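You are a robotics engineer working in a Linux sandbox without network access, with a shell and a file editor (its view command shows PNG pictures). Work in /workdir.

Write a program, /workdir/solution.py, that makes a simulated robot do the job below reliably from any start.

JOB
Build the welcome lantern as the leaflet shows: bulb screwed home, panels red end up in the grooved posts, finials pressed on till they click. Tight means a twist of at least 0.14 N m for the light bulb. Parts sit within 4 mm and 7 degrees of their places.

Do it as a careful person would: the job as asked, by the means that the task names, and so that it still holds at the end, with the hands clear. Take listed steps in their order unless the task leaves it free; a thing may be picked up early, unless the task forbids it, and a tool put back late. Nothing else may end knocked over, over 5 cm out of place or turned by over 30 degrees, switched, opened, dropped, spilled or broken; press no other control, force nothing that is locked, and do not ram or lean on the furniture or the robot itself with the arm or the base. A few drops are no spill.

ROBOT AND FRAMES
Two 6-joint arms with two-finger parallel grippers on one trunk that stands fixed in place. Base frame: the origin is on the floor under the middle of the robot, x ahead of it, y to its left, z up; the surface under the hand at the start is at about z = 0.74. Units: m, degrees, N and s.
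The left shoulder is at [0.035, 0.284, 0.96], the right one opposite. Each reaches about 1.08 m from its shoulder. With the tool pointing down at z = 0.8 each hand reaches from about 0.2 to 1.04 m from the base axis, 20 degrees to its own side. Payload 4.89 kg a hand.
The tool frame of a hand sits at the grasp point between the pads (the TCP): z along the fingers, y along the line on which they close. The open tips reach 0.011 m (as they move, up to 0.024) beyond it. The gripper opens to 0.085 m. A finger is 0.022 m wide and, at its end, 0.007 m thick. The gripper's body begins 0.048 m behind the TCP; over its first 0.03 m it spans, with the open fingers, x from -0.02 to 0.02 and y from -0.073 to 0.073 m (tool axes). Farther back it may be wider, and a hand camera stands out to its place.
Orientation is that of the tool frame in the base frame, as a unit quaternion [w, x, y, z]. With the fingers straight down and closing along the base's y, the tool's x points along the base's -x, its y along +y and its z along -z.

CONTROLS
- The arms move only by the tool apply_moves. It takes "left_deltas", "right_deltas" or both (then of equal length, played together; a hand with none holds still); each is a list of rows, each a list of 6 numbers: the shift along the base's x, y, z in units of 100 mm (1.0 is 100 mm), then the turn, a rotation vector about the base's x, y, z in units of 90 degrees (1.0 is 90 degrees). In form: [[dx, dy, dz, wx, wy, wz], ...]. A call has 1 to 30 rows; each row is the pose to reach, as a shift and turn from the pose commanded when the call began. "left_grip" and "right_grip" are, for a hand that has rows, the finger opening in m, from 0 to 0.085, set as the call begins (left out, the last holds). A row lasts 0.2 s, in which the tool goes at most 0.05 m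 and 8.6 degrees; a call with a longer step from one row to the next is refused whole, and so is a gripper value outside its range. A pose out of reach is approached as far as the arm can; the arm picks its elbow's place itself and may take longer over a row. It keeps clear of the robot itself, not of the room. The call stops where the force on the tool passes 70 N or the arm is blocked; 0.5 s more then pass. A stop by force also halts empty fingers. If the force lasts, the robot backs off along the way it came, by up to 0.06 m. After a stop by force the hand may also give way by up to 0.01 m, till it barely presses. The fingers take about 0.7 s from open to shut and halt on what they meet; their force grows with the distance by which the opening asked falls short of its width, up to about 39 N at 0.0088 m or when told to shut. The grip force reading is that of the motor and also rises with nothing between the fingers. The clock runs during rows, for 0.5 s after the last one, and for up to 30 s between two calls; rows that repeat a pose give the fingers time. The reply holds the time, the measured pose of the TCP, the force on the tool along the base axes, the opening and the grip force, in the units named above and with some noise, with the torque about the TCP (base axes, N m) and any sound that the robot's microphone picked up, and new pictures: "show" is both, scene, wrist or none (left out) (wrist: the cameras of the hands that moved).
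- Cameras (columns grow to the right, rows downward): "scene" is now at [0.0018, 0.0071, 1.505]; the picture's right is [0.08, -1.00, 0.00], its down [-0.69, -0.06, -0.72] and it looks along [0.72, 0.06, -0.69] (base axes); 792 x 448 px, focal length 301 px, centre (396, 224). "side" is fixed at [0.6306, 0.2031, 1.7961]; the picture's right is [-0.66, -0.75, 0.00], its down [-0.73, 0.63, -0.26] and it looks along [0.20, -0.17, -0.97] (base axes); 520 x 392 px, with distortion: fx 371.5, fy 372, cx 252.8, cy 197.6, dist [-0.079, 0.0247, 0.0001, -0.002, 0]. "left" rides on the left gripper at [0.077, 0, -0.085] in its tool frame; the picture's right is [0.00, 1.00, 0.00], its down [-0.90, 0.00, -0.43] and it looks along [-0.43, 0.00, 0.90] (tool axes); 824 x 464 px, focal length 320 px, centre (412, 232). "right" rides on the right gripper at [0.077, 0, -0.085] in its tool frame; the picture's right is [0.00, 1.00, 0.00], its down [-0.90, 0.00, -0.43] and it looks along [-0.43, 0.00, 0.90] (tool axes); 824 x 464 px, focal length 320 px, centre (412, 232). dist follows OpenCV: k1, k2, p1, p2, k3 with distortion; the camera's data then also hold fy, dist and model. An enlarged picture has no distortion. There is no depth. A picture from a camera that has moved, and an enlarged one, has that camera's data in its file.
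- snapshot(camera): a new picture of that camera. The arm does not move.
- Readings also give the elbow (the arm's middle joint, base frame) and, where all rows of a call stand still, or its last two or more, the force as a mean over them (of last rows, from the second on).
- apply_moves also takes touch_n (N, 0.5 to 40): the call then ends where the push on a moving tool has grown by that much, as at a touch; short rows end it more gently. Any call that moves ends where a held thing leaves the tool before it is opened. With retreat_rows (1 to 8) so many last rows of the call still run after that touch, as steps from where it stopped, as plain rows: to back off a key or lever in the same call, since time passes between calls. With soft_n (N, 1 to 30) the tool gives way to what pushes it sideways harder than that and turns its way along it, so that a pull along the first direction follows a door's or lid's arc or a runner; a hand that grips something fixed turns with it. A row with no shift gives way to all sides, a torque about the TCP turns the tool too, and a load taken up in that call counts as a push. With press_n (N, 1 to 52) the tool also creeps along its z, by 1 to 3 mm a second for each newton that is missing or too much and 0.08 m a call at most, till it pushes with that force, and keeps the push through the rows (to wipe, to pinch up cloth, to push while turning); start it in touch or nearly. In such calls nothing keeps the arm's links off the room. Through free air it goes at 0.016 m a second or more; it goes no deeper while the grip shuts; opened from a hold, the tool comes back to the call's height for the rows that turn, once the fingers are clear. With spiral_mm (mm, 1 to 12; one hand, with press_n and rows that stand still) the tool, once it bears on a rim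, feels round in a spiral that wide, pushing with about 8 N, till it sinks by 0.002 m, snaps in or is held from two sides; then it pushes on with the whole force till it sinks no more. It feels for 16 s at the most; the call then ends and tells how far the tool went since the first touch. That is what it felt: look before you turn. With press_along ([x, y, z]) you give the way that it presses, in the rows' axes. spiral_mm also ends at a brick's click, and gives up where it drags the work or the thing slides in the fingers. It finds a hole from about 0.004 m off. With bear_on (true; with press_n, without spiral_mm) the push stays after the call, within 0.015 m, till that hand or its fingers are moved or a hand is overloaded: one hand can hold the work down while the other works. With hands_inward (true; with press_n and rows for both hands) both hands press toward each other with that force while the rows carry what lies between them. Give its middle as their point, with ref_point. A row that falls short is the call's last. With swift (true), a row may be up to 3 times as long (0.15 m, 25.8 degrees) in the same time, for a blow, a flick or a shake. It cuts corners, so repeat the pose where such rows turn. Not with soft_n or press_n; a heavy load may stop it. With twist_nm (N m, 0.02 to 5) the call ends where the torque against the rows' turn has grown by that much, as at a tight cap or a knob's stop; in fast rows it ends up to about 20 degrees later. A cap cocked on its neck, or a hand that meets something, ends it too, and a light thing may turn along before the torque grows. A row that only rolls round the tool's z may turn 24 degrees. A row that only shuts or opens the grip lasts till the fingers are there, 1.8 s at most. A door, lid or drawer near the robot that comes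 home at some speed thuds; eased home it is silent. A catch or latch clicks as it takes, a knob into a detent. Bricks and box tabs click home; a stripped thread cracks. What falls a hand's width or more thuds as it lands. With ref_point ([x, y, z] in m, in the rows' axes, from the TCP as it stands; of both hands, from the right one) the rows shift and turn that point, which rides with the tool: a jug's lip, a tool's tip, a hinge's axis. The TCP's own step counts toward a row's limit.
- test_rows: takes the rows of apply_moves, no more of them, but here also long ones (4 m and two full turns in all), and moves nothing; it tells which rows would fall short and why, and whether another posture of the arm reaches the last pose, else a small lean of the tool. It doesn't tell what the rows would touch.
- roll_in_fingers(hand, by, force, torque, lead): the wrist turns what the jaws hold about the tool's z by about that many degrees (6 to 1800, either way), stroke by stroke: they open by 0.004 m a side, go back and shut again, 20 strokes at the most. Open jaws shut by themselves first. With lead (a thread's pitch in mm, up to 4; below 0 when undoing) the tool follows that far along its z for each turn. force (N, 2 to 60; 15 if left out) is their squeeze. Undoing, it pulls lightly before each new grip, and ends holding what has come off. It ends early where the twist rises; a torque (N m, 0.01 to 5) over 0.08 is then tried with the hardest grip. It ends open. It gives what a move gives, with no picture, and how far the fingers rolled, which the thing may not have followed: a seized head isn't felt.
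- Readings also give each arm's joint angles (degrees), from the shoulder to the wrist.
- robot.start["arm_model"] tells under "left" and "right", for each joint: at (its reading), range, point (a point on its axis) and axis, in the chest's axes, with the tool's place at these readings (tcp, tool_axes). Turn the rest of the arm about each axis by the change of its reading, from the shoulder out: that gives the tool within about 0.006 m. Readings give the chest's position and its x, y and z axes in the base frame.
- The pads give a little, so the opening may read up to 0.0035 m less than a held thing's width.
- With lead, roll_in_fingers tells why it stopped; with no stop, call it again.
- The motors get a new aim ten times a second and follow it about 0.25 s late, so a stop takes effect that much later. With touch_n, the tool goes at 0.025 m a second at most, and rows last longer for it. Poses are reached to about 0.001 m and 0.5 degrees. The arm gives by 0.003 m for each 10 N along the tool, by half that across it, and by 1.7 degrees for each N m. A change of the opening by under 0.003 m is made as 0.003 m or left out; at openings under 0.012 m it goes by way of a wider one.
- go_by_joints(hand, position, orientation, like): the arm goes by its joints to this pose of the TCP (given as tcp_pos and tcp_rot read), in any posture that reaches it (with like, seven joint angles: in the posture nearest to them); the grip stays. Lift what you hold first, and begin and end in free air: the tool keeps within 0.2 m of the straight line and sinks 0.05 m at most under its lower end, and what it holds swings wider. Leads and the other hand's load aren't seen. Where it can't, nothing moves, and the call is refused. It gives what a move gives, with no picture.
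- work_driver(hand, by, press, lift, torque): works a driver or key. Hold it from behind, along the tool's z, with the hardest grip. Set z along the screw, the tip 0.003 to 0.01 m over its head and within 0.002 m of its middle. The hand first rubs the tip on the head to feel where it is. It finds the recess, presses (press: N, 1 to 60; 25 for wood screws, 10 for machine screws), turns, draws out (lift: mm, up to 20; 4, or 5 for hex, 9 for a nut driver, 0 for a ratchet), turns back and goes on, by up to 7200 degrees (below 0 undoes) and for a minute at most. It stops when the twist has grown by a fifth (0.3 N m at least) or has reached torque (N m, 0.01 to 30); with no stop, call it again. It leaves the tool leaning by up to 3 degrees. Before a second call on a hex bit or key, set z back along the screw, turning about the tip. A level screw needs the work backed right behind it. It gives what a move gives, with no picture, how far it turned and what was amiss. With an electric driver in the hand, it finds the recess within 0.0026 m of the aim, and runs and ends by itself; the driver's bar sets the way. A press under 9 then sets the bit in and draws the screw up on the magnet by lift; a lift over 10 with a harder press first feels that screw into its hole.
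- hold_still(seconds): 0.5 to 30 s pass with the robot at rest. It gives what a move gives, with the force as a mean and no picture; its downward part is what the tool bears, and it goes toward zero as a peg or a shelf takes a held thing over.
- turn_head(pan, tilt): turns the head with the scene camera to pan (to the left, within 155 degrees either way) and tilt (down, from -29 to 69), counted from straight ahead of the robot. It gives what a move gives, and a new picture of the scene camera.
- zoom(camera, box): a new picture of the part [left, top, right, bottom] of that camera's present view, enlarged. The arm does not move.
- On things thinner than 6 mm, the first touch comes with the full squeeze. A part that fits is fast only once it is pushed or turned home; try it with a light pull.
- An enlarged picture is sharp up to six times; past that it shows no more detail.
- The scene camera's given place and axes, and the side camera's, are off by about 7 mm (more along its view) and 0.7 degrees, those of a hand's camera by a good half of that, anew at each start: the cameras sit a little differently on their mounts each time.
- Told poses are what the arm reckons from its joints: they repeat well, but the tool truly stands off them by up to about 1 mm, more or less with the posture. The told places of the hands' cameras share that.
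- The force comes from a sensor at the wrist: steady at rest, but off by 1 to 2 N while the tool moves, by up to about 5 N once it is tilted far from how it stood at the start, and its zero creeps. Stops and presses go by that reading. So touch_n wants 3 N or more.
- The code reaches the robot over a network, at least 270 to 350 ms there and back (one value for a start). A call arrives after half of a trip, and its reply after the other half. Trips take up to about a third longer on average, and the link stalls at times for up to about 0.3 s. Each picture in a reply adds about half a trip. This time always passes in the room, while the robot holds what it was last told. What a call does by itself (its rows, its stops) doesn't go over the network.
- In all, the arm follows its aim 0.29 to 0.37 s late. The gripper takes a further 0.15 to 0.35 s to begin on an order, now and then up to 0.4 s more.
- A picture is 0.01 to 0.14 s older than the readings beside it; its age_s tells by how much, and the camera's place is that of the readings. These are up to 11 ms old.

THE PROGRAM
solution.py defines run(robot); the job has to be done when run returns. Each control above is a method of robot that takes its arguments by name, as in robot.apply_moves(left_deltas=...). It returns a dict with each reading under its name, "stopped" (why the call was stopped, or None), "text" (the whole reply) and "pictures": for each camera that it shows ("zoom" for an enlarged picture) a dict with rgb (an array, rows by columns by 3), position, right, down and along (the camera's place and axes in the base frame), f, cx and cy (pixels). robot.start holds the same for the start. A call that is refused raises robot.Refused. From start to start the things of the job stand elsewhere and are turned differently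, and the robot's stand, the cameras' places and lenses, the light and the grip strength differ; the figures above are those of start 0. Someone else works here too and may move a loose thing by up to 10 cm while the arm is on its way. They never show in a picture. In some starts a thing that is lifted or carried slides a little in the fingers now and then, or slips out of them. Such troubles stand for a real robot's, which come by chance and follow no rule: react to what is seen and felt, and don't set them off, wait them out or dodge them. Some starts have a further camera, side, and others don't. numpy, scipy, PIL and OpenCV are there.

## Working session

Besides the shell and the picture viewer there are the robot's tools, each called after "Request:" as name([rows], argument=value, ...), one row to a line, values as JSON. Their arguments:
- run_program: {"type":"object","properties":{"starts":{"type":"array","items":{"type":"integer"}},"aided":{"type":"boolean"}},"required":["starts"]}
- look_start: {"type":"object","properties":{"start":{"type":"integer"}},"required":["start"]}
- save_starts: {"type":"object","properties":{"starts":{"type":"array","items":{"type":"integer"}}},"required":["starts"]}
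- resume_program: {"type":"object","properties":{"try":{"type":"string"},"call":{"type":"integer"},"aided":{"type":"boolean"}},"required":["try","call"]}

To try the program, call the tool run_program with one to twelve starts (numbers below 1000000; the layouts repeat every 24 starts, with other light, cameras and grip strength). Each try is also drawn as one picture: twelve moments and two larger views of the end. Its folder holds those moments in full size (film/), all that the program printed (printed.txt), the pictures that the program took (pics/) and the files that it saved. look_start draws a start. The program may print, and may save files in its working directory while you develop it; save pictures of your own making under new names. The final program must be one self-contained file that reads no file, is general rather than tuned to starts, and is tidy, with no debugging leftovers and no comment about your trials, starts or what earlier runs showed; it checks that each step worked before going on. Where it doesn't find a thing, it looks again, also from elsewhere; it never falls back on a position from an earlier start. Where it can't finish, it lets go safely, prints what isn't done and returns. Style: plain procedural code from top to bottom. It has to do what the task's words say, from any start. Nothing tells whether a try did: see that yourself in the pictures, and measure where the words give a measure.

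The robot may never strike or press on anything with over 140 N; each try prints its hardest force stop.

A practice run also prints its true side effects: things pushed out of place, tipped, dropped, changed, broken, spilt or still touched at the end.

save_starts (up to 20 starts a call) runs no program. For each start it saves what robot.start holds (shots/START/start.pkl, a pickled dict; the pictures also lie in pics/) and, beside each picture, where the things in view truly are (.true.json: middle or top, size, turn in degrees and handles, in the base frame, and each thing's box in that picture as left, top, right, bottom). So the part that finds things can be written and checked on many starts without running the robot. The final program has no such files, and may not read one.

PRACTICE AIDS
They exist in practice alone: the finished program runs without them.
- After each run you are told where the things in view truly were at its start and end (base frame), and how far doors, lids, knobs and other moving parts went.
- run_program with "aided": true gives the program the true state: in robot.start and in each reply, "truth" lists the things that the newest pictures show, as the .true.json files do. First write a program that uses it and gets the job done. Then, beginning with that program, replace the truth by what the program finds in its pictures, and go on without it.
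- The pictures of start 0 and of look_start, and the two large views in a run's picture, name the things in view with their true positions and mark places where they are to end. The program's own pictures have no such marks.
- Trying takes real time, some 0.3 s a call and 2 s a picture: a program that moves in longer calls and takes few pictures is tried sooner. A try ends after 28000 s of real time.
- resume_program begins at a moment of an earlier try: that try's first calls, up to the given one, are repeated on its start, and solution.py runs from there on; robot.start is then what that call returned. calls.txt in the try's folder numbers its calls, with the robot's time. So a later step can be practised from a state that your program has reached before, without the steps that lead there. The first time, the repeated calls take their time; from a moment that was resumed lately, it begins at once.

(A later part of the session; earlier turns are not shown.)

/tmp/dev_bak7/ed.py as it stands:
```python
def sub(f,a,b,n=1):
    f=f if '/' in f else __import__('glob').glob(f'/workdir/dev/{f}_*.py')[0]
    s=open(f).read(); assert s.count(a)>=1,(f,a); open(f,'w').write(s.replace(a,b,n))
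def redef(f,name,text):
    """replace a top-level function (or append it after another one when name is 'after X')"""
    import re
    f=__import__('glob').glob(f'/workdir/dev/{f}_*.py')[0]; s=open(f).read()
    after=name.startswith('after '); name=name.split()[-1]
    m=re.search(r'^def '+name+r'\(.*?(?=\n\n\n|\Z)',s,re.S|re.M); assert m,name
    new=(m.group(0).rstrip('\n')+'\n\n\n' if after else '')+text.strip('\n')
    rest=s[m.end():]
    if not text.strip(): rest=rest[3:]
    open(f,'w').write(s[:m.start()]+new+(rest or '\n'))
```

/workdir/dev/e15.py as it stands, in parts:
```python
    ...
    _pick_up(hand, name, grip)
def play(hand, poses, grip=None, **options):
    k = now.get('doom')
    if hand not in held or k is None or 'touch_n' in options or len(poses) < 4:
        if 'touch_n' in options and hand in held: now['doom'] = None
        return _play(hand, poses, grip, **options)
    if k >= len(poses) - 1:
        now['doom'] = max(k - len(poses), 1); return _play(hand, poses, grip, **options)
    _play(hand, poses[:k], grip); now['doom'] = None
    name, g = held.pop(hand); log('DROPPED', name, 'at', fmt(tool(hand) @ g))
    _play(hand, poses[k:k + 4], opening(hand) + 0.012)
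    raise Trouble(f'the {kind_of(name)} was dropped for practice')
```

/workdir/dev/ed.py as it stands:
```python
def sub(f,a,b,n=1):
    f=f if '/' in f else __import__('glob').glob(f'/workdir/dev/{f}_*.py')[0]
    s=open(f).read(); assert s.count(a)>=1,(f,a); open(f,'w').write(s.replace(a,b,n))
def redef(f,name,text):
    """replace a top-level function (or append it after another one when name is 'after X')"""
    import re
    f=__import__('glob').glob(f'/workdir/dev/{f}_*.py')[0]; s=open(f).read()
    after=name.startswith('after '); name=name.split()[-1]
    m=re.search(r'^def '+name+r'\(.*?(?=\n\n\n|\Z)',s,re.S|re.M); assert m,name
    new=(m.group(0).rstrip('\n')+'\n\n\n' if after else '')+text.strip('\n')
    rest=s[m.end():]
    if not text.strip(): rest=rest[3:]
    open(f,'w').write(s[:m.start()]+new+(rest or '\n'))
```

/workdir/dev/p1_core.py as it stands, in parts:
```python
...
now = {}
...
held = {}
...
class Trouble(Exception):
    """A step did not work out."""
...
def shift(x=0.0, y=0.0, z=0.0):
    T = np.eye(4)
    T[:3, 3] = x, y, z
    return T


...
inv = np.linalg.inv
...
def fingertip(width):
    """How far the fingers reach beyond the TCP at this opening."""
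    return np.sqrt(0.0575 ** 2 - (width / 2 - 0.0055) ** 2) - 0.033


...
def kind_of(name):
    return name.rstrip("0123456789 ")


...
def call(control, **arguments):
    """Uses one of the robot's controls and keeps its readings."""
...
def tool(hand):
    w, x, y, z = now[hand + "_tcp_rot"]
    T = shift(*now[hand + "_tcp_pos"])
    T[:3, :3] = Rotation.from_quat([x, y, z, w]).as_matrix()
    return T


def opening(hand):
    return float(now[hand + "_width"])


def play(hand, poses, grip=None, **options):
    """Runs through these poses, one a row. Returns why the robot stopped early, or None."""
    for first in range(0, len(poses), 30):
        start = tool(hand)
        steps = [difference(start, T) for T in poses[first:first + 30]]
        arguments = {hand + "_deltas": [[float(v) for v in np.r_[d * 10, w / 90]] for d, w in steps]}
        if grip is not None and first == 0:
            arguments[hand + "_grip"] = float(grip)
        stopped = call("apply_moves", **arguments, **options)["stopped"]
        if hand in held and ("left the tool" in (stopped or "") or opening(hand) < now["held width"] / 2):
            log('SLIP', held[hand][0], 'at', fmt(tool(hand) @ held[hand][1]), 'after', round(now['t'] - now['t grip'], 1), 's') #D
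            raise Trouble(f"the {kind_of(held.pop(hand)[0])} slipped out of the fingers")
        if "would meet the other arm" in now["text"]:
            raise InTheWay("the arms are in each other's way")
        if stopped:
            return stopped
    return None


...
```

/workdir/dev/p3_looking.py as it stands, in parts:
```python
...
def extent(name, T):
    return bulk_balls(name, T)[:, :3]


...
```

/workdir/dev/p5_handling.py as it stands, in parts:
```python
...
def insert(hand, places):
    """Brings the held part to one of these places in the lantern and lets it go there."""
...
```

```bash
cd /workdir && python3 - <<'E'
import sys; sys.path.insert(0,'dev')
from ed import *
sub('p1','''def play(hand, poses, grip=None, **options):''','''def note_slip(hand):
    """A part has slid off the pads. If the closing fingers have caught it again, it now hangs by its upper end."""
    name, grip = held.pop(hand)
    call("hold_still", seconds=1.0)
    if opening(hand) < 0.002:
        raise Trouble(f"the {kind_of(name)} slipped out of the fingers")
    T, tips = tool(hand) @ grip, tool(hand) @ shift(z=fingertip(opening(hand)))
    slid = max(extent(name, T)[:, 2].max() - tips[2, 3] - 0.012, 0)
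    held[hand], now["held width"] = (name, inv(tool(hand)) @ shift(z=-slid) @ T), opening(hand)
    raise Trouble(f"the {kind_of(name)} slid down to the fingertips")


def play(hand, poses, grip=None, **options):''')
sub('p1','''            raise Trouble(f"the {kind_of(held.pop(hand)[0])} slipped out of the fingers")''','''            note_slip(hand)''')
E
sed -n 1,317p dev/p4_finding.py | grep -v '#D$'; grep -A12 "DROPPED panel 4" runs/040_start119/log.txt | cut -c1-200;  ls runs/040_start119 | grep survey | sed -n 20,50p | tr '\n' ' '
```

```text
# ---------------------------------------------------------------- finding things by their colours

def lattice(xs, ys, zs):
    return np.array(list(itertools.product(xs, ys, zs)), float)


def border(a, b, z, n=6):
    corners = oblong(a, b, z)
    return np.vstack([np.linspace(p, q, n, endpoint=False) for p, q in zip(corners, np.roll(corners, -1, 0))])


def ball(radius, z=0.0):
    return np.vstack([circle(radius * np.cos(a), z + radius * np.sin(a), n=n) for a, n in ((-0.8, 5), (0, 8), (0.8, 5))])


# What marks each kind: colours that are (weight above zero) or are not to be seen at points of its own frame, in mm.
MARKS = {
    "leaflet": [("paper", 1, lattice([0], np.linspace(-200, 200, 11), [10, 60, 120])),
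                ("paper", -0.5, lattice([0], np.linspace(-200, 200, 11), [-10])),
                ("paper", -0.5, lattice([0], [-222, 222], [10, 60, 120]))],
    "base": [("wood", 0.5, border(68, 68, -2)), ("wood", 0.5, border(32, 32, -2, 3)), ("wood", -0.5, border(88, 88, -8))],
    "frame": [("wood", 0.5, border(69, 69, -2)), ("wood", 0.5, border(48, 48, -2)),
              ("wood", -0.3, border(85, 85, -4)), ("wood", -0.3, border(28, 28, -4, 3))],
    "spacer": [("pine", 1, lattice(np.linspace(-30, 30, 7), [-3, 3], [5]))],
    "post rack": [("pine", 0.7, border(28, 118, 20, 8)), ("wood", 0.4, lattice([0], np.arange(-100, 101, 10), [70, 130])),
                  ("pine", -0.5, border(46, 136, 12, 8))],
    "panel rack": [("silk", 0.6, lattice([-35, 0, 35], [-75, -25, 25, 75], [115, 50])), ("pine", 0.6, border(54, 94, 22, 8)),
                   ("pine", -0.5, border(71, 111, 10, 8))],
    "post": [("wood", 0.8, lattice([-6, 6], [-6, 6], np.linspace(-124, -6, 8))),
             ("pine", 0.3, np.vstack([lattice([-4, 4], [-4, 4], [-139]), lattice([0], [0], [7, 12])])),
             ("wood", -0.3, lattice([-18, 18], [-18, 18], np.linspace(-120, -10, 5)))],
    "panel": [("red", 0.5, lattice([-38, -15, 15, 38], [0], [-12, -32, -44])),
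              ("blue", 0.5, lattice([-38, -15, 15, 38], [0], [-56, -80, -102]))],
    "ring": [("brass", 1, np.vstack([circle(21, z, n=12) for z in (3, 11)])),
             ("brass", -0.4, circle(37, 7)), ("brass", -0.2, circle(4, 9, n=4))],
    "bulb": [("white", 1, np.vstack([ball(13), circle(5, -22, n=4)])), ("white", -0.7, ball(34))],
    "finial": [("brass", 1, np.vstack([circle(4, z, n=4) for z in (4, 12, 19)])), ("brass", -0.7, ball(25, 12))],
}
# The colours that each kind shows somewhere.
OWN_COLOURS = {"base": "wood", "frame": "wood", "post": "wood pine", "panel": "wood red blue silk", "ring": "brass pine",
               "finial": "brass pine", "bulb": "white", "post rack": "wood pine", "panel rack": "wood pine",
               "spacer": "wood pine", "leaflet": "wood pine brass white red blue silk"}
PLAN = np.stack(np.meshgrid(np.arange(0.46, 1.25, 0.004), np.arange(-0.8, 0.8, 0.004), [TABLE], indexing="ij"), -1)[:, :, 0]
# Places of the left tool from which its camera sees the table: x, y, z, yaw, tilt, roll. The right ones mirror them.
LOOKOUTS = [(0.7, 0.42, 1.15, 0, 0, 0), (0.92, 0.26, 1.09, -10, 22, 140), (0.72, 0.1, 1.15, 0, 0, 0)]
LARGE_THINGS = ["base", "frame", "panel rack", "post rack"]
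NAMES = ["leaflet", *LARGE_THINGS, "ring"] + [
    f"{kind} {k}" for kind in ("panel", "post", "finial") for k in (1, 2, 3, 4)] + ["bulb"]
chance = np.random.default_rng(1)


def robot_mask(view):
    """One where the view is not blocked by the robot itself."""
    mask = np.ones(view["rgb"].shape[:2], np.float32)
    depths = apply(inv(view["pose"]), view["robot"][:, :3])
    for pixel, depth, radius in zip(project(view, view["robot"][:, :3]), depths, view["robot"][:, 3]):
        if depth[2] > radius + 0.02:
            size = view["f"] * (radius + 0.003) * np.linalg.norm(depth) / depth[2] ** 2
            cv2.circle(mask, tuple(int(v) for v in pixel), int(size), 0, -1)
    return mask


def sort_colours(view):
    """Adds maps of the parts' colours to a view. They are judged against the colour of the table."""
    view["free"] = robot_mask(view)
    view["claimed"] = {}
    logs = np.log(view["tone"] ** 2 + 8)
    pixels = project(view, PLAN[38:135:2, 60:340:2])
    bare = sample(logs, pixels)[sample(view["free"], pixels, cv2.BORDER_CONSTANT) > 0.99]
    r, g, b = (logs - np.median(bare[bare[:, 1] >= np.percentile(bare[:, 1], 35)], 0)).transpose(2, 0, 1)
    redness, yellowness = r - g, g - b
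    red, blue = rise(redness, 0.5, 0.8), rise(-yellowness, 0.15, 0.35)
    plain = rise(g, -0.35, -0.2) * rise(yellowness, -0.05, -0.02) * rise(-yellowness, -0.1, -0.06) * view["free"]
    sums = cv2.blur(cv2.blur(np.dstack([g * plain, yellowness * plain, plain]), (51, 51)), (51, 51))
    smooth = cv2.GaussianBlur(yellowness, (0, 0), 1.5)
    brighter, whiter = g - sums[..., 0] / (sums[..., 2] + 0.01), sums[..., 1] / (sums[..., 2] + 0.01) - smooth
    view["colours"] = {
        "table": rise(g, -0.4, -0.25) * rise(-abs(redness), -0.06, -0.04) * rise(-abs(yellowness), -0.06, -0.04),
        "wood": rise(redness, 0.08, 0.14) * rise(-g, 0.2, 0.35) * rise(1.6 * redness - yellowness, -0.05, 0.03) * (1 - red),
        "pine": rise(yellowness, 0.07, 0.13) * rise(g, -0.7, -0.45) * rise(yellowness - redness, -0.02, 0.04),
        "brass": rise(yellowness - 1.4 * np.maximum(redness, 0), 0.04, 0.16),
        "paper": rise(-smooth, 0.012, 0.04) * rise(g, -0.2, -0.05),
        "white": rise(whiter, 0.01, 0.03) * rise(brighter, -0.12, 0.02),
        "red": red, "blue": blue, "silk": np.maximum(np.maximum(red, blue), rise(-g, 1.3, 1.8)),
    }
    view["colours"] = {colour: image * view["free"] for colour, image in view["colours"].items()}
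    return view


def cover(view, faces):
    """A mask of where these faces lie in the view."""
    mask = np.zeros(view["free"].shape, np.uint8)
    for face in np.clip(project(view, faces), -5000, 5000).round().astype(np.int32):
        cv2.fillConvexPoly(mask, face, 1)
    return mask


def claim(view, mask, colours):
    """Notes that a part of the view shows something known, which accounts for these colours."""
    view["free"] = view["free"] * (1 - mask)
    view["claimed"].update({colour: mask | view["claimed"].get(colour, 0) for colour in colours.split()})


def blank_out(views, name, T):
    kind = kind_of(name)
    for view in views:
        mask = cover(view, apply(T, (BARE_BASE if kind == "base" else SHAPES[kind])["faces"]))
        claim(view, cv2.dilate(mask, np.ones((5, 5), np.uint8)), OWN_COLOURS[kind])


def blank_out_room(view):
    """Sets aside what the view shows beyond the table's edges."""
    spots = onto_level(view, np.indices(view["free"].shape)[::-1].transpose(1, 2, 0), TABLE)
    on_table = sample(now["table top"], (spots - PLAN[0, 0])[..., 1::-1] / 0.004 + 0.5, cv2.BORDER_CONSTANT) > 0.5
    claim(view, (~on_table).astype(np.uint8), "wood pine brass white")


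def votes(views, colour):
    """For each view, where it shows the colour unaccounted for, and where it has a say at all."""
    ballots = []
    for view in views:
        image = view["colours"][colour]
        before = rise(image, 0.75, 1) * (1 - view["free"]) * (1 - view["claimed"].get(colour, 0))
        ballots.append((view, np.dstack([image * view["free"] + before, view["free"] + before])))
    return ballots


def evidence(ballots, points):
    """How clearly the views show a colour at these points."""
    total = sum(sample(image, project(view, points), cv2.BORDER_CONSTANT) for view, image in ballots)
    return (total[..., 0] + 0.15) / (total[..., 1] + 0.6)


def likeness(kind, views):
    """A function that tells, for poses, how well a thing of this kind there would explain the colours."""
    ballots = {colour: votes(views, colour) for colour, _, _ in MARKS[kind]}
    return lambda poses: sum(weight * evidence(ballots[colour], placed(poses, points / 1000)).mean(1)
                             for colour, weight, points in MARKS[kind])


def improve(kind, merit, poses, spread, rounds=14):
    """A random search that starts from the best of these poses; spread gives its first steps (shift, turn)."""
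    centre = np.array(BULK[kind][0][0])
    for k in range(rounds):
        parents = poses[np.argsort(-merit(poses))[:max(3, 30 - 3 * k)]]
        poses = np.repeat(parents, 240 // len(parents), 0)
        steps = chance.normal(size=(len(poses), 6)) * spread * 0.82 ** k
        centres = placed(poses, centre[None])[:, 0] + steps[:, :3]
        poses[:, :3, :3] = Rotation.from_rotvec(steps[:, 3:], degrees=True).as_matrix() @ poses[:, :3, :3]
        poses[:, :3, 3] = centres - poses[:, :3, :3] @ centre
        poses = np.concatenate([parents, poses])
    merits = merit(poses)
    return poses[merits.argmax()], merits.max()


def hot_spots(kind, colour, views, heights, count):
    """The points over the table, at one of these heights, where a colour of this kind is densest."""
    size = np.median(BULK[kind][0][1])
    ballots = votes(views, colour)
    density = [(evidence(ballots, PLAN + h * Z) - 0.25) * now["table top"] for h in heights]
    density = np.array([cv2.GaussianBlur(np.maximum(d, 0), (0, 0), size * 150) for d in density])
    spots = []
    for _ in range(count):
        level, row, column = np.unravel_index(density.argmax(), density.shape)
        spots.append(PLAN[row, column] + heights[level] * Z)
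        density[:, np.linalg.norm(PLAN - PLAN[row, column], axis=2) < size + 0.03] = 0
    return spots


def seats(kind):
    """The poses in which the racks and the lantern may hold a part."""
    poses = [things["base"] @ T for _, T in free_places(kind)] if kind in PLACES and now.get("turn") == kind else []
    if kind == "post":
        poses += [things["post rack"] @ shift(0, y, 0.152) for y in (-0.1, -0.05, 0, 0.05, 0.1)]
    if kind == "panel":
        poses += [things["panel rack"] @ shift(0, y, 0.133) for y in (-0.075, -0.025, 0.025, 0.075)]
    return poses


def vacant(kind, T):
    return all(np.linalg.norm(middle(name, U) - middle(kind, T)) > 0.015
               for name, U in things.items() if kind_of(name) == kind)


def unsteadiness(kind, poses):
    """How far poses are from ones in which a thing could rest: it sinks into others, or lacks support on one side."""
    def gaps(points):
        return np.minimum(distance_to_things(points), distance_to_table(points))

    core = np.vstack([points for _, weight, points in MARKS[kind] if weight > 0]) / 1000
    skin = placed(poses, extent(kind, UPRIGHT))
    outward = (skin - placed(poses, middle(kind, UPRIGHT)[None])) @ circle(1, 0, n=6).T
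    lacking = (gaps(skin)[..., None] + np.maximum(-outward, 0)).min(1).max(1)
    return 0.6 * rise(-gaps(placed(poses, core[::len(core) // 12])), 0.001, 0.006).mean(1) + 0.2 * rise(lacking, 0.004, 0.04)


def stray_poses(kind, views, merit):
    """Poses that explain the colours well, at any height and slant, with their merits."""
    size = np.median(BULK[kind][0][1])
    for colour, marks in {colour: points / 1000 for colour, weight, points in MARKS[kind] if weight > 0}.items():
        spots = hot_spots(kind, colour, views, np.arange(0.01, 0.2, 0.012), 3)
        for spot, rest in itertools.product(spots, [RESTING[kind][0], UPRIGHT, None]):
            poses = np.tile(UPRIGHT, (900, 1, 1))
            poses[:, :3, :3] = Rotation.random(900, chance).as_matrix() if rest is None else (
                Rotation.from_euler("z", chance.uniform(0, 2 * np.pi, (900, 1))).as_matrix() @ rest[:3, :3])
            poses = at(spot - placed(poses, marks)[np.arange(900), chance.integers(len(marks), size=900)], poses)
            tilt = 12 * (rest is None)
            T, value = improve(kind, merit, poses, np.array([size / 6 + 0.006] * 3 + [tilt, tilt, 12]), 16)
            yield T, value - (0.05 if rest is None else 0.025), True


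def candidates(kind, views, anyhow):
    """Likely poses of a thing, best first, as (pose, merit, whether it rests otherwise than in a seat or on the table)."""
    colours = likeness(kind, views)

    def merit(poses):
        return colours(poses) - unsteadiness(kind, poses)

    level = np.array([np.median(BULK[kind][0][1]) / 4 + 0.003] * 2 + [0, 0, 0, 8])
    found = [(T, colours(T[None])[0] + 0.05, False) for T in seats(kind) if vacant(kind, T)]
    colour, _, marks = MARKS[kind][0]
    for rank, rest in enumerate(RESTING[kind][:1] if kind == "frame" and not anyhow else RESTING[kind]):
        for spot in hot_spots(kind, colour, views, [apply(rest, marks[0] / 1000)[2]], 5):
            T, value = improve(kind, merit, np.array([shift(*spot[:2], TABLE) @ S @ rest for S in SPINS]), level)
            found.append((T, value - 0.03 * rank, False))
    if anyhow:
        found += stray_poses(kind, views, merit)
    return sorted(found, key=lambda f: -f[1])


def find(name, views, anyhow):
    """The likeliest pose of a thing, or None. For large things and lost ones the edges have a say beside the colours."""
    kind = kind_of(name)
    found = [f for f in candidates(kind, views, anyhow) if f[1] > (0.27 if anyhow else 0.35)]
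    if not found or not anyhow and kind not in LARGE_THINGS:
        return found[0][0] if found else None
    sights, tested, best = [dict(view, around=scenery()) for view in views], [], (-1, None)
    for T, merit, askew in found:
        if any(apart(T, U)[0] < 0.006 and lean(inv(T) @ U) < 7 for U in tested):
            continue
        tested.append(T)
        spread = (0.004, 0.004, 0.004 * askew, 4 * askew, 4 * askew, 4)
        T, share = best_fit(name, lookalikes(name, T, askew), sights, UPRIGHT, spread, (X, Y), 0.008, 10)
        doubts = sum(np.linalg.norm(middle(name, T) - middle(other, U)) < 0.006
                     for other, U in doubted if kind_of(other) == kind)
        best = max(best, (merit + share - 0.1 * doubts, T), key=lambda b: b[0])
        if len(tested) == (6 if anyhow else 1):
            break
    return best[1]


def find_table(views):
    """Finds the table's front edge as a straight step in brightness, and the table's top behind it by its colour."""
    strip, steps = PLAN[:65, 75:325], 0
    for view in views:
        pixels = project(view, strip)
        tone, seen = np.log(sample(view["tone"], pixels).sum(2)), sample(view["free"], pixels, cv2.BORDER_CONSTANT) > 0.99
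        steps = steps + np.minimum(abs(tone[2:] - tone[:-2]), 0.12) * (seen[2:] & seen[:-2])
    front = strip[1 + cv2.GaussianBlur(steps, (0, 0), 12, sigmaY=1).argmax(0), np.arange(strip.shape[1])]
    x, slope = least_squares(lambda v: v[0] + v[1] * front[:, 1] - front[:, 0], [np.median(front[:, 0]), 0],
                             loss="cauchy", f_scale=0.004).x
    now["table"] = shift(x, 0, TABLE) @ turn(Z, -np.degrees(np.arctan(slope)))
    top = ((evidence(votes(views, "table"), PLAN) > 0.4) & (inland(PLAN) > 0)).astype(np.uint8)
    labels, stats = cv2.connectedComponentsWithStats(cv2.morphologyEx(top, cv2.MORPH_OPEN, np.ones((3, 3))))[1:3]
    hull = cv2.convexHull(np.argwhere(labels == 1 + stats[1:, cv2.CC_STAT_AREA].argmax())[:, ::-1].astype(np.int32))
    now["table top"] = cv2.fillConvexPoly(np.zeros(top.shape, np.float32), hull, 1)


def enter(views, name, T):
    things[name] = T
    blank_out(views, name, T)


def sorted_views(views):
    """Copies of the views with their colours sorted, and with all that is known blanked out."""
    views = [sort_colours(dict(view, pose=view["told"] @ mount_error[view["hand"]])) for view in views]
    if "leaflet" not in things:
        find_table(views)
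    else:
        for view in views:
            blank_out_room(view)
    for name, T in things.items():
        blank_out(views, name, T)
    return views


def locate(views, names, anyhow=()):
    """Finds in the views those of the named things that are not known. Those named in anyhow may lie in any way."""
    views = sorted_views(views)
    for name in names:
        if name in things:
            continue
        kind = kind_of(name)
        T = find(name, views, name in anyhow)
        if T is None and kind not in PLACES:
            raise Trouble(f"the {kind} is not to be seen")
        if T is None:
            continue
        if kind.endswith("rack") and not mounted:
            things[name], part = T, kind_of(name[:-4])
            poses = np.array(seats(part))
            for k, index in enumerate(np.argsort(-likeness(part, views)(poses))[:4]):
                enter(views, f"{part} {k + 1}", poses[index])
        enter(views, name, T)
        if kind == "frame" and "spacer" not in things:
            poses = at((*T[:2, 3], TABLE), T) @ QUARTERS[:2]
            enter(views, "spacer", poses[likeness("spacer", views)(poses).argmax()])
        if kind == "leaflet":
            local = apply(inv(T), PLAN)
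            now["table top"] *= (local[..., 0] < 0) | (abs(local[..., 1]) > 0.26)
DROPPED panel 4 at (0.738 -0.058 1.074) yaw 115 lean 0>-68
TROUBLE panel 4 the panel was dropped for practice
STATE 470 1327.3
===== search 1327.3
  still there? base (0.710 -0.001 0.770) yaw -151 lean 0>0 0.65
  still there? frame (0.677 0.246 0.762) yaw 82 lean 0>0 0.82
  still there? panel rack (0.921 -0.346 0.740) yaw -176 lean 0>0 0.92
  still there? post rack (0.947 0.274 0.740) yaw -13 lean 0>0 0.86
    cand panel 4 (0.622 -0.005 0.847) yaw 29 lean 103>-159 merit 0.76 share 0.34 0 err [ -1 -30  28] yaw 29 tilt 0
    cand panel 4 (0.630 0.003 0.835) yaw -76 lean 96>179 merit 0.75 share 0.36 0 err [ 12 -45   8] yaw 29 tilt 0
    cand panel 4 (0.619 -0.002 0.883) yaw 95 lean 90>-176 merit 0.75 share 0.38 0 err [  7   8 -25] yaw -112 tilt 75
    cand panel 4 (0.622 0.003 0.864) yaw 12 lean 98>150 merit 0.74 share 0.45 0 err [  1 -22 -36] yaw -112 tilt 75
    cand panel 4 (0.641 -0.029 0.808) yaw -87 lean 85>-171 merit 0.74 share 0.38 0 err [-33  30 -32] yaw 29 tilt 0
v090_survey.pkl v091_survey.pkl v092_survey.pkl v093_survey.pkl v094_survey.pkl v097_survey.pkl v098_survey.pkl v099_survey.pkl v100_survey.pkl v101_survey.pkl v102_survey.pkl v105_survey.pkl v106_survey.pkl v107_survey.pkl v108_survey.pkl v109_survey.pkl v110_survey.pkl v132_survey.pkl v133_survey.pkl v134_survey.pkl v135_survey.pkl v136_survey.pkl v137_survey.pkl v139_survey.pkl v140_survey.pkl v141_survey.pkl v142_survey.pkl v143_survey.pkl v144_survey.pkl v146_survey.pkl v147_survey.pkl 
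```

```bash
cd /workdir && python3 - <<'E'
import cv2, numpy as np, glob, pickle
ims=[]
for k in (133,134,136,137):
    v=pickle.load(open('runs/040_start119/v%03d_survey.pkl'%k,'rb'))
    ims.append(cv2.resize(cv2.imdecode(v['jpg'],1)[...,::-1],(700,394)))
cv2.imwrite('/tmp/m.png',np.vstack([np.hstack(ims[:2]),np.hstack(ims[2:])]))
E
cat dev/t17.py; grep -E "cand panel 4|found panel 4" runs/040_start119/log.txt | tail -32 | cut -c1-150
```

```text
exec(open('/workdir/dev/lost.py').read())
V=os.environ.get('V')
for a in sys.argv[1:]:
    run,*only=a.split(':')
    for g,state,files in cases(run):
        if only and str(g) not in only: continue
        vs,tr=setup(state,files); t0=time.time()
        lost=[n for n in NAMES if n not in things]
        name=lost[-1]; kind=kind_of(name); ts=unmatched(kind,tr); L=[]
        def log(*a): L.append(' '.join(map(str,a)))
        T=find(name,sorted_views(vs),True)
        t=min(ts,key=lambda t:np.linalg.norm(middle(kind,T)-t['centre'])) if ts and T is not None else None
        bad=t is None or np.linalg.norm(middle(kind,T)-t['centre'])>(.004 if kind!='bulb' else .017) or kind!='bulb' and min(abs(lean(T)-t['tilt']),abs(180-lean(T)-t['tilt'])+99*(kind in('post','finial')))>(6 if kind!='finial' else 15)
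        print('BAD' if bad else 'ok ',run,g,L[-1] if L else None,'%.0fs'%(time.time()-t0),flush=True)
        if bad or V: print('     truth',[(np.round(t['centre'],3).tolist(),int(t['yaw']),t['tilt']) for t in ts]); print('\n'.join(L[:-1]))
    cand panel 4 (0.630 -0.006 0.840) yaw -78 lean 93>-176 merit 0.74 share 0.37 0 err [ 12 -49   9] yaw 29 tilt 0
    cand panel 4 (0.630 0.025 0.890) yaw 102 lean 107>142 merit 0.74 share 0.30 0 err [ 2 -6 -1] yaw -112 tilt 75
    cand panel 4 (0.627 -0.023 0.853) yaw -85 lean 89>-175 merit 0.69 share 0.35 0 err [-46  32  18] yaw 29 tilt 0
  found panel 4 (0.626 -0.019 0.839) yaw 66 lean 114>-168 score 1.13 err [  7  -1 -45] yaw -112 tilt 75
    cand panel 4 (0.638 -0.025 0.804) yaw 31 lean 113>-168 merit 0.72 share 0.38 0 err [-41  37  -5] yaw 30 tilt 0
    cand panel 4 (0.637 -0.016 0.811) yaw 138 lean 100>-168 merit 0.71 share 0.37 0 err [ 17 -51 -12] yaw 29 tilt 0
    cand panel 4 (0.614 -0.002 0.886) yaw -138 lean 97>150 merit 0.71 share 0.41 0 err [ -6 -31 -15] yaw -113 tilt 75
    cand panel 4 (0.618 0.004 0.865) yaw -138 lean 98>157 merit 0.70 share 0.42 0 err [  1 -19 -36] yaw -113 tilt 75
    cand panel 4 (0.632 -0.032 0.802) yaw -86 lean 87>-173 merit 0.69 share 0.42 0 err [-42  25 -35] yaw 30 tilt 0
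    cand panel 4 (0.638 -0.025 0.844) yaw 80 lean 58>-167 merit 0.69 share 0.40 0 err [-47  36 -25] yaw 30 tilt 0
  found panel 4 (0.618 0.004 0.865) yaw -138 lean 98>157 score 1.12 err [  1 -19 -36] yaw -113 tilt 75
    cand panel 4 (0.623 0.002 0.860) yaw 87 lean 93>-172 merit 0.77 share 0.39 0 err [  4 -37  29] yaw 29 tilt 0
    cand panel 4 (0.620 0.005 0.873) yaw -111 lean 84>-176 merit 0.76 share 0.30 0 err [  9  13 -42] yaw -113 tilt 75
    cand panel 4 (0.614 0.003 0.836) yaw -119 lean 93>166 merit 0.76 share 0.29 0 err [ -6 -60   5] yaw 29 tilt 0
    cand panel 4 (0.621 0.006 0.831) yaw 62 lean 90>159 merit 0.76 share 0.30 0 err [ -2 -65  -3] yaw 29 tilt 0
    cand panel 4 (0.617 0.004 0.881) yaw -94 lean 95>169 merit 0.75 share 0.36 0 err [  5  -5 -23] yaw -113 tilt 75
    cand panel 4 (0.617 0.006 0.886) yaw -142 lean 96>150 merit 0.75 share 0.39 0 err [ -3 -23 -17] yaw -113 tilt 75
  found panel 4 (0.623 0.002 0.860) yaw 87 lean 93>-172 score 1.16 err [  4 -37  29] yaw 29 tilt 0
    cand panel 4 (0.631 0.004 0.825) yaw -6 lean 104>-176 merit 0.75 share 0.38 0 err [ 11 -40   6] yaw 29 tilt 0
    cand panel 4 (0.611 -0.011 0.880) yaw 48 lean 104>175 merit 0.75 share 0.36 0 err [ -2 -13 -14] yaw -113 tilt 75
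    cand panel 4 (0.625 -0.001 0.821) yaw -47 lean 102>175 merit 0.74 share 0.37 0 err [  5 -55   0] yaw 29 tilt 0
    cand panel 4 (0.616 0.004 0.892) yaw 44 lean 94>145 merit 0.74 share 0.41 0 err [ -7 -30 -12] yaw -113 tilt 75
    cand panel 4 (0.634 -0.006 0.808) yaw 134 lean 112>168 merit 0.73 share 0.34 0 err [-45  31  -2] yaw 30 tilt 0
    cand panel 4 (0.614 0.017 0.906) yaw -111 lean 88>159 merit 0.70 share 0.47 1 err [-1 -3 -5] yaw -113 tilt 75
  found panel 4 (0.616 0.004 0.892) yaw 44 lean 94>145 score 1.15 err [ -7 -30 -12] yaw -113 tilt 75
    cand panel 4 (0.629 -0.014 0.821) yaw -46 lean 101>-170 merit 0.74 share 0.36 0 err [  8 -52  -1] yaw 29 tilt 0
    cand panel 4 (0.615 -0.000 0.882) yaw 1 lean 101>148 merit 0.74 share 0.33 1 err [ -7 -30 -15] yaw -113 tilt 75
    cand panel 4 (0.619 0.012 0.877) yaw 111 lean 101>147 merit 0.72 share 0.30 0 err [ -3 -19 -20] yaw -113 tilt 75
    cand panel 4 (0.637 -0.061 0.808) yaw -21 lean 100>-150 merit 0.72 share 0.36 0 err [-45  20 -15] yaw 30 tilt 0
    cand panel 4 (0.630 -0.038 0.785) yaw -71 lean 89>-161 merit 0.67 share 0.41 0 err [-46  31 -50] yaw 30 tilt 0
    cand panel 4 (0.636 -0.013 0.794) yaw -89 lean 90>-179 merit 0.66 share 0.41 0 err [-37  37 -39] yaw 30 tilt 0
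  found panel 4 (0.629 -0.014 0.821) yaw -46 lean 101>-170 score 1.10 err [  8 -52  -1] yaw 29 tilt 0
```

View /tmp/m.png

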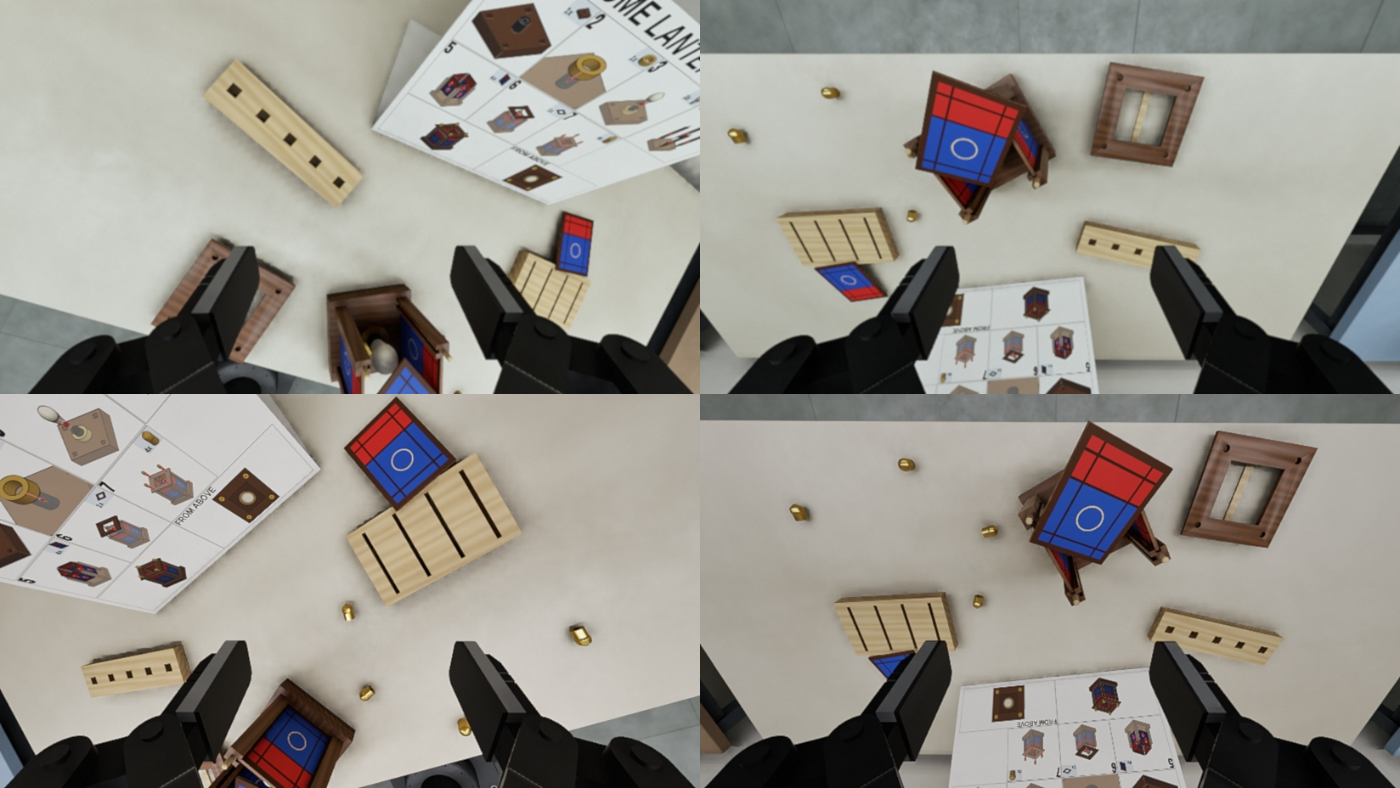

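```bash
cd /workdir && python3 -c "import cv2;print(cv2.__version__, hasattr(cv2,'approxPolyN'))"; sed -n 24,70p dev/p2_vision.py; sed -n 96,140p dev/p2_vision.py;  cat dev/lost.py; sed -n 111,203p dev/p3_looking.py | grep -v '#D$'; grep -lE "(SLIP|DROPPED) panel" runs/0[234]*/log.txt | tr '\n' ' '
```

```text
4.12.0 True
def shape(solids, rims=()):
    """Faces and edges of solids (stacks of outlines, bottom first) and of flat rims, all given in mm.

    An edge is its two ends and the normals of the two faces that meet in it.
    """
    faces, normals, edges = [], [], []
    for outlines in solids:
        V = np.array([outlines[0] * Z] + list(outlines) + [outlines[-1] * Z]) / 1000
        W = np.roll(V, -1, 1)
        N = unit(np.cross(W[1:] - V[:-1], V[1:] - W[:-1]))
        N[0], N[-1] = -Z, Z
        faces.append(np.stack([V[:-1], W[:-1], W[1:], V[1:]], 2).reshape(-1, 4, 3))
        normals.append(N.reshape(-1, 3))
        edges.append(np.stack([V[1:-1], W[1:-1], N[:-1], N[1:]], 2).reshape(-1, 4, 3))
        edges.append(np.stack([V[1:-2], V[2:-1], np.roll(N, 1, 1)[1:-1], N[1:-1]], 2).reshape(-1, 4, 3))
    for rim, normal in rims:
        n = np.tile(normal, (len(rim), 1))
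        edges.append(np.stack([rim / 1000, np.roll(rim, -1, 0) / 1000, n, 0 * n], 1))
    return {"faces": np.vstack(faces), "normals": np.vstack(normals), "edges": np.vstack(edges)}


CORNERS = [(55, 55), (-55, 55), (-55, -55), (55, -55)]
GLOBE = [(20.5 * np.sin(a), 20.5 * np.cos(a)) for a in np.radians(np.arange(-30, 90, 14))]
POST_ENDS = [[oblong(7, 7, -144), oblong(7, 7, -130)], lathe([(0, 3.6), (16, 3.6), (17.5, 2.4)])]
SHAPES = {
    "base": shape([[oblong(75, 75, -30), oblong(75, 75, 0)], lathe([(0, 14.5), (26, 14.5)])],
                  [(oblong(7.25, 7.25, 0, x, y), Z) for x, y in CORNERS]),
    "ring": shape([lathe([(0, 26), (14, 26)])], [(circle(15.5, 14), Z)]),
    "bulb": shape([lathe([(-49.5, 4), (-47, 6.7), (-33.5, 6.9)]),
                   lathe([(-33.5, 10.3), (-25.5, 11.7), (-11.2, 18)] + GLOBE)]),
    "post": shape(POST_ENDS + [[grooved(-130), grooved(0)]]),
    "post ends": shape(POST_ENDS),
    "panel": shape([[oblong(49, 2, -128), oblong(49, 2, 0)]],
                   [(oblong(41.7, half, 2 * side, 0, z)[:, [0, 2, 1]], side * Y)
                    for z, half in ((-26.1, 18.8), (-84.2, 36.8)) for side in (-1, 1)]),
    "pin": shape([lathe([(-8, 3.6), (8, 3.6), (9.5, 2.4)])]),
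    "frame": shape([[oblong(75, 75, -8), oblong(75, 75, 0)]],
                   [(oblong(42, 42, 0), Z)] + [(circle(4.7, 0, x, y, 8), Z) for x, y in CORNERS]),
    "finial": shape([lathe([(0, 8.4), (11, 8.4), (14.2, 9.35), (20, 8.45), (25.1, 1.9)])]),
    "post rack": shape([[oblong(35, 125, 0), oblong(35, 125, 22)]]),
    "panel rack": shape([[oblong(60, 100, 0), oblong(60, 100, 24)]]),
    "spacer": shape([[oblong(a, b, 0, x), oblong(a, b, z, x)]
                     for a, b, z, x in ((53, 6, 5, 0), (5, 60, 14, -58), (5, 60, 14, 58))]),
    "leaflet": shape([[oblong(0.5, 210, 2), oblong(0.5, 210, 302)]]),
}
BARE_BASE = SHAPES["base"]

def camera_at(hand, T, width=0.085):
    """The hand's camera with the tool at T, and all that may get in its way."""
    own = gripper_balls(width)[:-7]
    other = arm_balls(OTHER[hand], tool(OTHER[hand]), opening(OTHER[hand]))
    return {"hand": hand, "tool": T, "told": T @ HAND_CAMERA, "pose": T @ HAND_CAMERA @ mount_error[hand],
            "f": 320.4, "centre": np.array([412.0, 232.0]), "size": np.array([824, 464]),
            "robot": np.vstack([np.c_[apply(T, own[:, :3]), own[:, 3]], other]), "around": scenery()}


def view_of(hand, picture):
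    """A picture together with its camera."""
    told = shift(*picture["position"])
    told[:3, :3] = Rotation.from_matrix(np.array([picture["right"], picture["down"], picture["along"]]).T).as_matrix()
    rgb = np.asarray(picture["rgb"], np.float32)
    return dict(camera_at(hand, tool(hand), opening(hand)), told=told, pose=told @ mount_error[hand], f=picture["f"],
                centre=np.array([picture["cx"], picture["cy"]], float), size=np.array(rgb.shape[1::-1]),
                rgb=rgb, tone=np.sqrt(cv2.GaussianBlur(rgb, (0, 0), 0.8)))


def project(view, points):
    local = (points - view["pose"][:3, 3]) @ view["pose"][:3, :3]
    return view["centre"] + view["f"] * local[..., :2] / np.maximum(local[..., 2:], 0.01)


def onto_level(view, pixels, z):
    """Where the rays through these pixels meet the level z."""
    pixels = np.asarray(pixels, float)
    rays = np.concatenate([(pixels - view["centre"]) / view["f"], np.ones(pixels.shape[:-1] + (1,))], -1)
    rays = rays @ view["pose"][:3, :3].T
    return view["pose"][:3, 3] + rays * (z - view["pose"][2, 3]) / np.minimum(rays[..., 2:], -0.05)


def take_picture(hand, points=None, margin=0.012):
    """A picture of the hand's camera: whole, or enlarged to these points and a margin round them."""
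    if points is None:
        return view_of(hand, call("snapshot", camera=hand)["pictures"][hand])
    camera = camera_at(hand, tool(hand))
    size, margin = camera["size"], max(margin, 0.052 - np.ptp(points, axis=0).max() / 2)
    pixels = project(camera, np.vstack([points + margin * d for d in np.vstack([np.eye(3), -np.eye(3)])]))
    low, high = np.clip(pixels.min(0), 0, size), np.clip(pixels.max(0), 0, size)
    half = size / 2 * np.clip(((high - low) / size).max(), 1 / 5, 0.98)
    centre = np.clip((low + high) / 2, half, size - half)
    box = [float(v) for v in np.r_[centre - half, centre + half]]
    return view_of(hand, call("zoom", camera=hand, box=box)["pictures"]["zoom"])

# the searches of earlier runs as test cases
exec(open('/workdir/dev/off.py').read())
import re, time
def cases(run, first_only=True):
    lines=open(f'/workdir/runs/{run}/log.txt').read().split('\n')
    files=sorted(glob.glob(f'/workdir/runs/{run}/v*survey.pkl'),key=lambda f:int(os.path.basename(f)[1:].split('_')[0]))
    g=0; seen=set()
    for k,l in enumerate(lines):
        if l.startswith('===== survey'): g+=1; fresh=False
        if l.startswith(('DROPPED','SLIP')): fresh=True
        if l.startswith('===== search'):
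            g+=1
            if lines[k-1].startswith('STATE') and len(files)>=6*g:
                n=lines[k-1].split()[1]
                if fresh or not first_only: yield g-1, f'/workdir/runs/{run}/state_{n}.pkl', files[6*g-6:6*g]
            fresh=False
def setup(state, files):
    s=pickle.load(open(state,'rb'))
    for k in ('things','mounted','held','mount_error'): globals()[k].clear(); globals()[k].update(s[k])
    doubted.clear(); now.update(s['now'])
    if 'base' in things: place_base(things['base'])
    vs=[loadview(f) for f in files]; tr=[]
    for t in sum((v['truth'] for v in vs), []):
        if not any(q['name']==t['name'] and np.linalg.norm(np.subtract(q['centre'],t['centre']))<.005 for q in tr): tr.append(t)
    return vs, tr
def unmatched(kind, tr):
    known=[middle(n,T) for n,T in things.items() if kind_of(n)==kind]
    return [t for t in tr if t['name'].endswith(kind) and all(np.linalg.norm(m-t['centre'])>.008 for m in known)]
def turn_about(T, degrees, point=None):
    """T, turned about the upright through the point (its own origin if none is given)."""
    point = T[:3, 3] if point is None else point
    return shift(*point) @ turn(Z, degrees) @ shift(*-point) @ T


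def lookalikes(name, T, askew=False):
    """Poses that colours hardly tell from T: a panel's lean, an upturned bulb, a post's ends and, with askew, its roll."""
    kind = kind_of(name)
    if kind == "panel" and lean(T) < 9:
        return [at(T[:3, 3], turn(Z, heading(T[:3, 0])) @ turn(X, a)) for a in (0, -2.7, 2.7, -5.4, 5.4)]
    if kind == "bulb":
        return [T, shift(*T[:2, 3], TABLE) @ RESTING[kind][-1]]
    if kind != "post":
        return [T]
    ends = [UPRIGHT] if lean(T) < 10 else [UPRIGHT, shift(z=-0.065) @ turn(X, 180) @ shift(z=0.065)]
    return [T @ U @ turn(Z, a) for U in ends for a in range(0, 90, 18 if askew else 90)]


def read_ends(name, T, views):
    """The post's pose, turned end for end if its tenon and pin fit the pictures better that way."""
    def share(U):
        cameras = [dict(view, around=dict(view["around"], **{name: U})) for view in views]
        return refine("post ends", U, cameras, UPRIGHT, [0.0005] * 3 + [0] * 3, (4, 3))[1]

    return max(lookalikes(name, T), key=share)


def groove_marks(view, name, T):
    """For each of the post's four sides, how much darker its middle is than its flanks; nan where it is not seen."""
    marks = np.full(4, np.nan)
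    view = dict(view, around=dict(view["around"], **{name: T}))
    for side in range(4):
        S = T @ turn(Z, 90 * side)
        rows = np.array([[apply(S, (0.01, y, z)) for z in np.linspace(-0.105, -0.008, 16)]
                         for y in (-0.0063, 0.0063, -0.0018, -0.0006, 0.0006, 0.0018)])
        pixels = project(view, rows)
        seen = ((pixels > 2) & (pixels < view["size"] - 2)).all((0, 2))
        seen &= ~hidden(view, rows.reshape(-1, 3)).reshape(6, -1).any(0)
        sight = unit(view["pose"][:3, 3] - rows[0, 8]) @ S[:3, :3]
        if sight[0] > max(0.2, 0.5 * abs(sight[1])) and seen.sum() > 3:
            tones = np.log(sample(view["tone"], pixels).sum(2)[:, seen])
            marks[side] = np.median(tones[:2].min(0) - tones[2:], axis=1).max()
    return marks


def read_grooves(name, T, views):
    """The post's pose, turned so that its x and y axes point out of the grooves; and whether that is clear."""
    marks = np.array([groove_marks(view, name, T) for view in views])
    said = np.nan_to_num(np.clip((marks - 0.17) / 0.14, -1, 1)).sum(0)
    x, y = said[0] - said[2], said[1] - said[3]
    return T @ turn(Z, heading(np.where([x < 0, y < 0], -1, 1)) - 45), min(abs(x), abs(y)) > 0.6


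def examine(name, views):
    """Measures a loose part anew from all of these views. Tells whether they leave no doubt about its pose."""
    kind, T = kind_of(name), things[name]
    guesses = [turn_about(U, a, middle(name, T)) for U in lookalikes(name, T) for a in (0, -5, 5)]
    if kind in ("finial", "bulb") and len(views) < 3:
        guesses += [turn_about(T, a, middle(name, T)) for a in range(12, 360, 12)]
        spot = shift(*middle(name, T)[:2], TABLE)
        guesses += [spot @ turn(Z, a) @ R for R in RESTING[kind] for a in range(0, 360 if round(lean(R)) % 180 else 1, 12)]
    starts = likely_poses(name, guesses, views, (X, Y), 0.012, 5)
    T, share = max((refine(name, U, views, UPRIGHT, (0.004, 0.004, 0, 0, 0, 6), (12, 7, 4, 3, 3)) for U in starts),
                   key=lambda fit: fit[1])
    sure = len(views) > 1
    if sure:
        tried = [(T, (5, 3, 3))] + [(U, (16, 11, 7, 5, 3, 3)) for U in starts[:3]]
        U, better = max((refine(name, U, views, UPRIGHT, [0.004] * 3 + [12] * 3, radii) for U, radii in tried),
                        key=lambda fit: fit[1])
        T = U if better > share + 0.04 else T
        if kind == "post":
            T, sure = read_grooves(name, read_ends(name, T, views), views)
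        share = refine(name, T, views[-1:], UPRIGHT, [0.0005] * 3 + [0] * 3, (4, 3))[1]
    if share < (0.5 if sure else 0.25):
        doubted.append((name, things.pop(name)))
        raise Trouble(f"the {kind} is not where it was seen")
    things[name] = T
    return sure


def inspect(hand, name):
    """Looks at a loose part from above and from aside, and at a post till its grooves are clear."""
    park(OTHER[hand])
    views = []
    for _ in range(4):
        views.append(look_from_elsewhere(hand, name, things[name], views))
        if examine(name, views):
            return views
    raise Trouble("the grooves of a post cannot be made out")
runs/024_start76/log.txt runs/024_start77/log.txt runs/025_start103/log.txt runs/025_start99/log.txt runs/031_start131/log.txt runs/033_start153/log.txt runs/036_start12/log.txt runs/036_start19/log.txt runs/036_start20/log.txt runs/037_start36/log.txt runs/037_start37/log.txt runs/037_start39/log.txt runs/037_start40/log.txt runs/037_start42/log.txt runs/037_start44/log.txt runs/037_start45/log.txt runs/038_start63/log.txt runs/039_start168/log.txt runs/039_start176/log.txt runs/040_start112/log.txt runs/040_start113/log.txt runs/040_start117/log.txt runs/040_start118/log.txt runs/040_start119/log.txt 
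```

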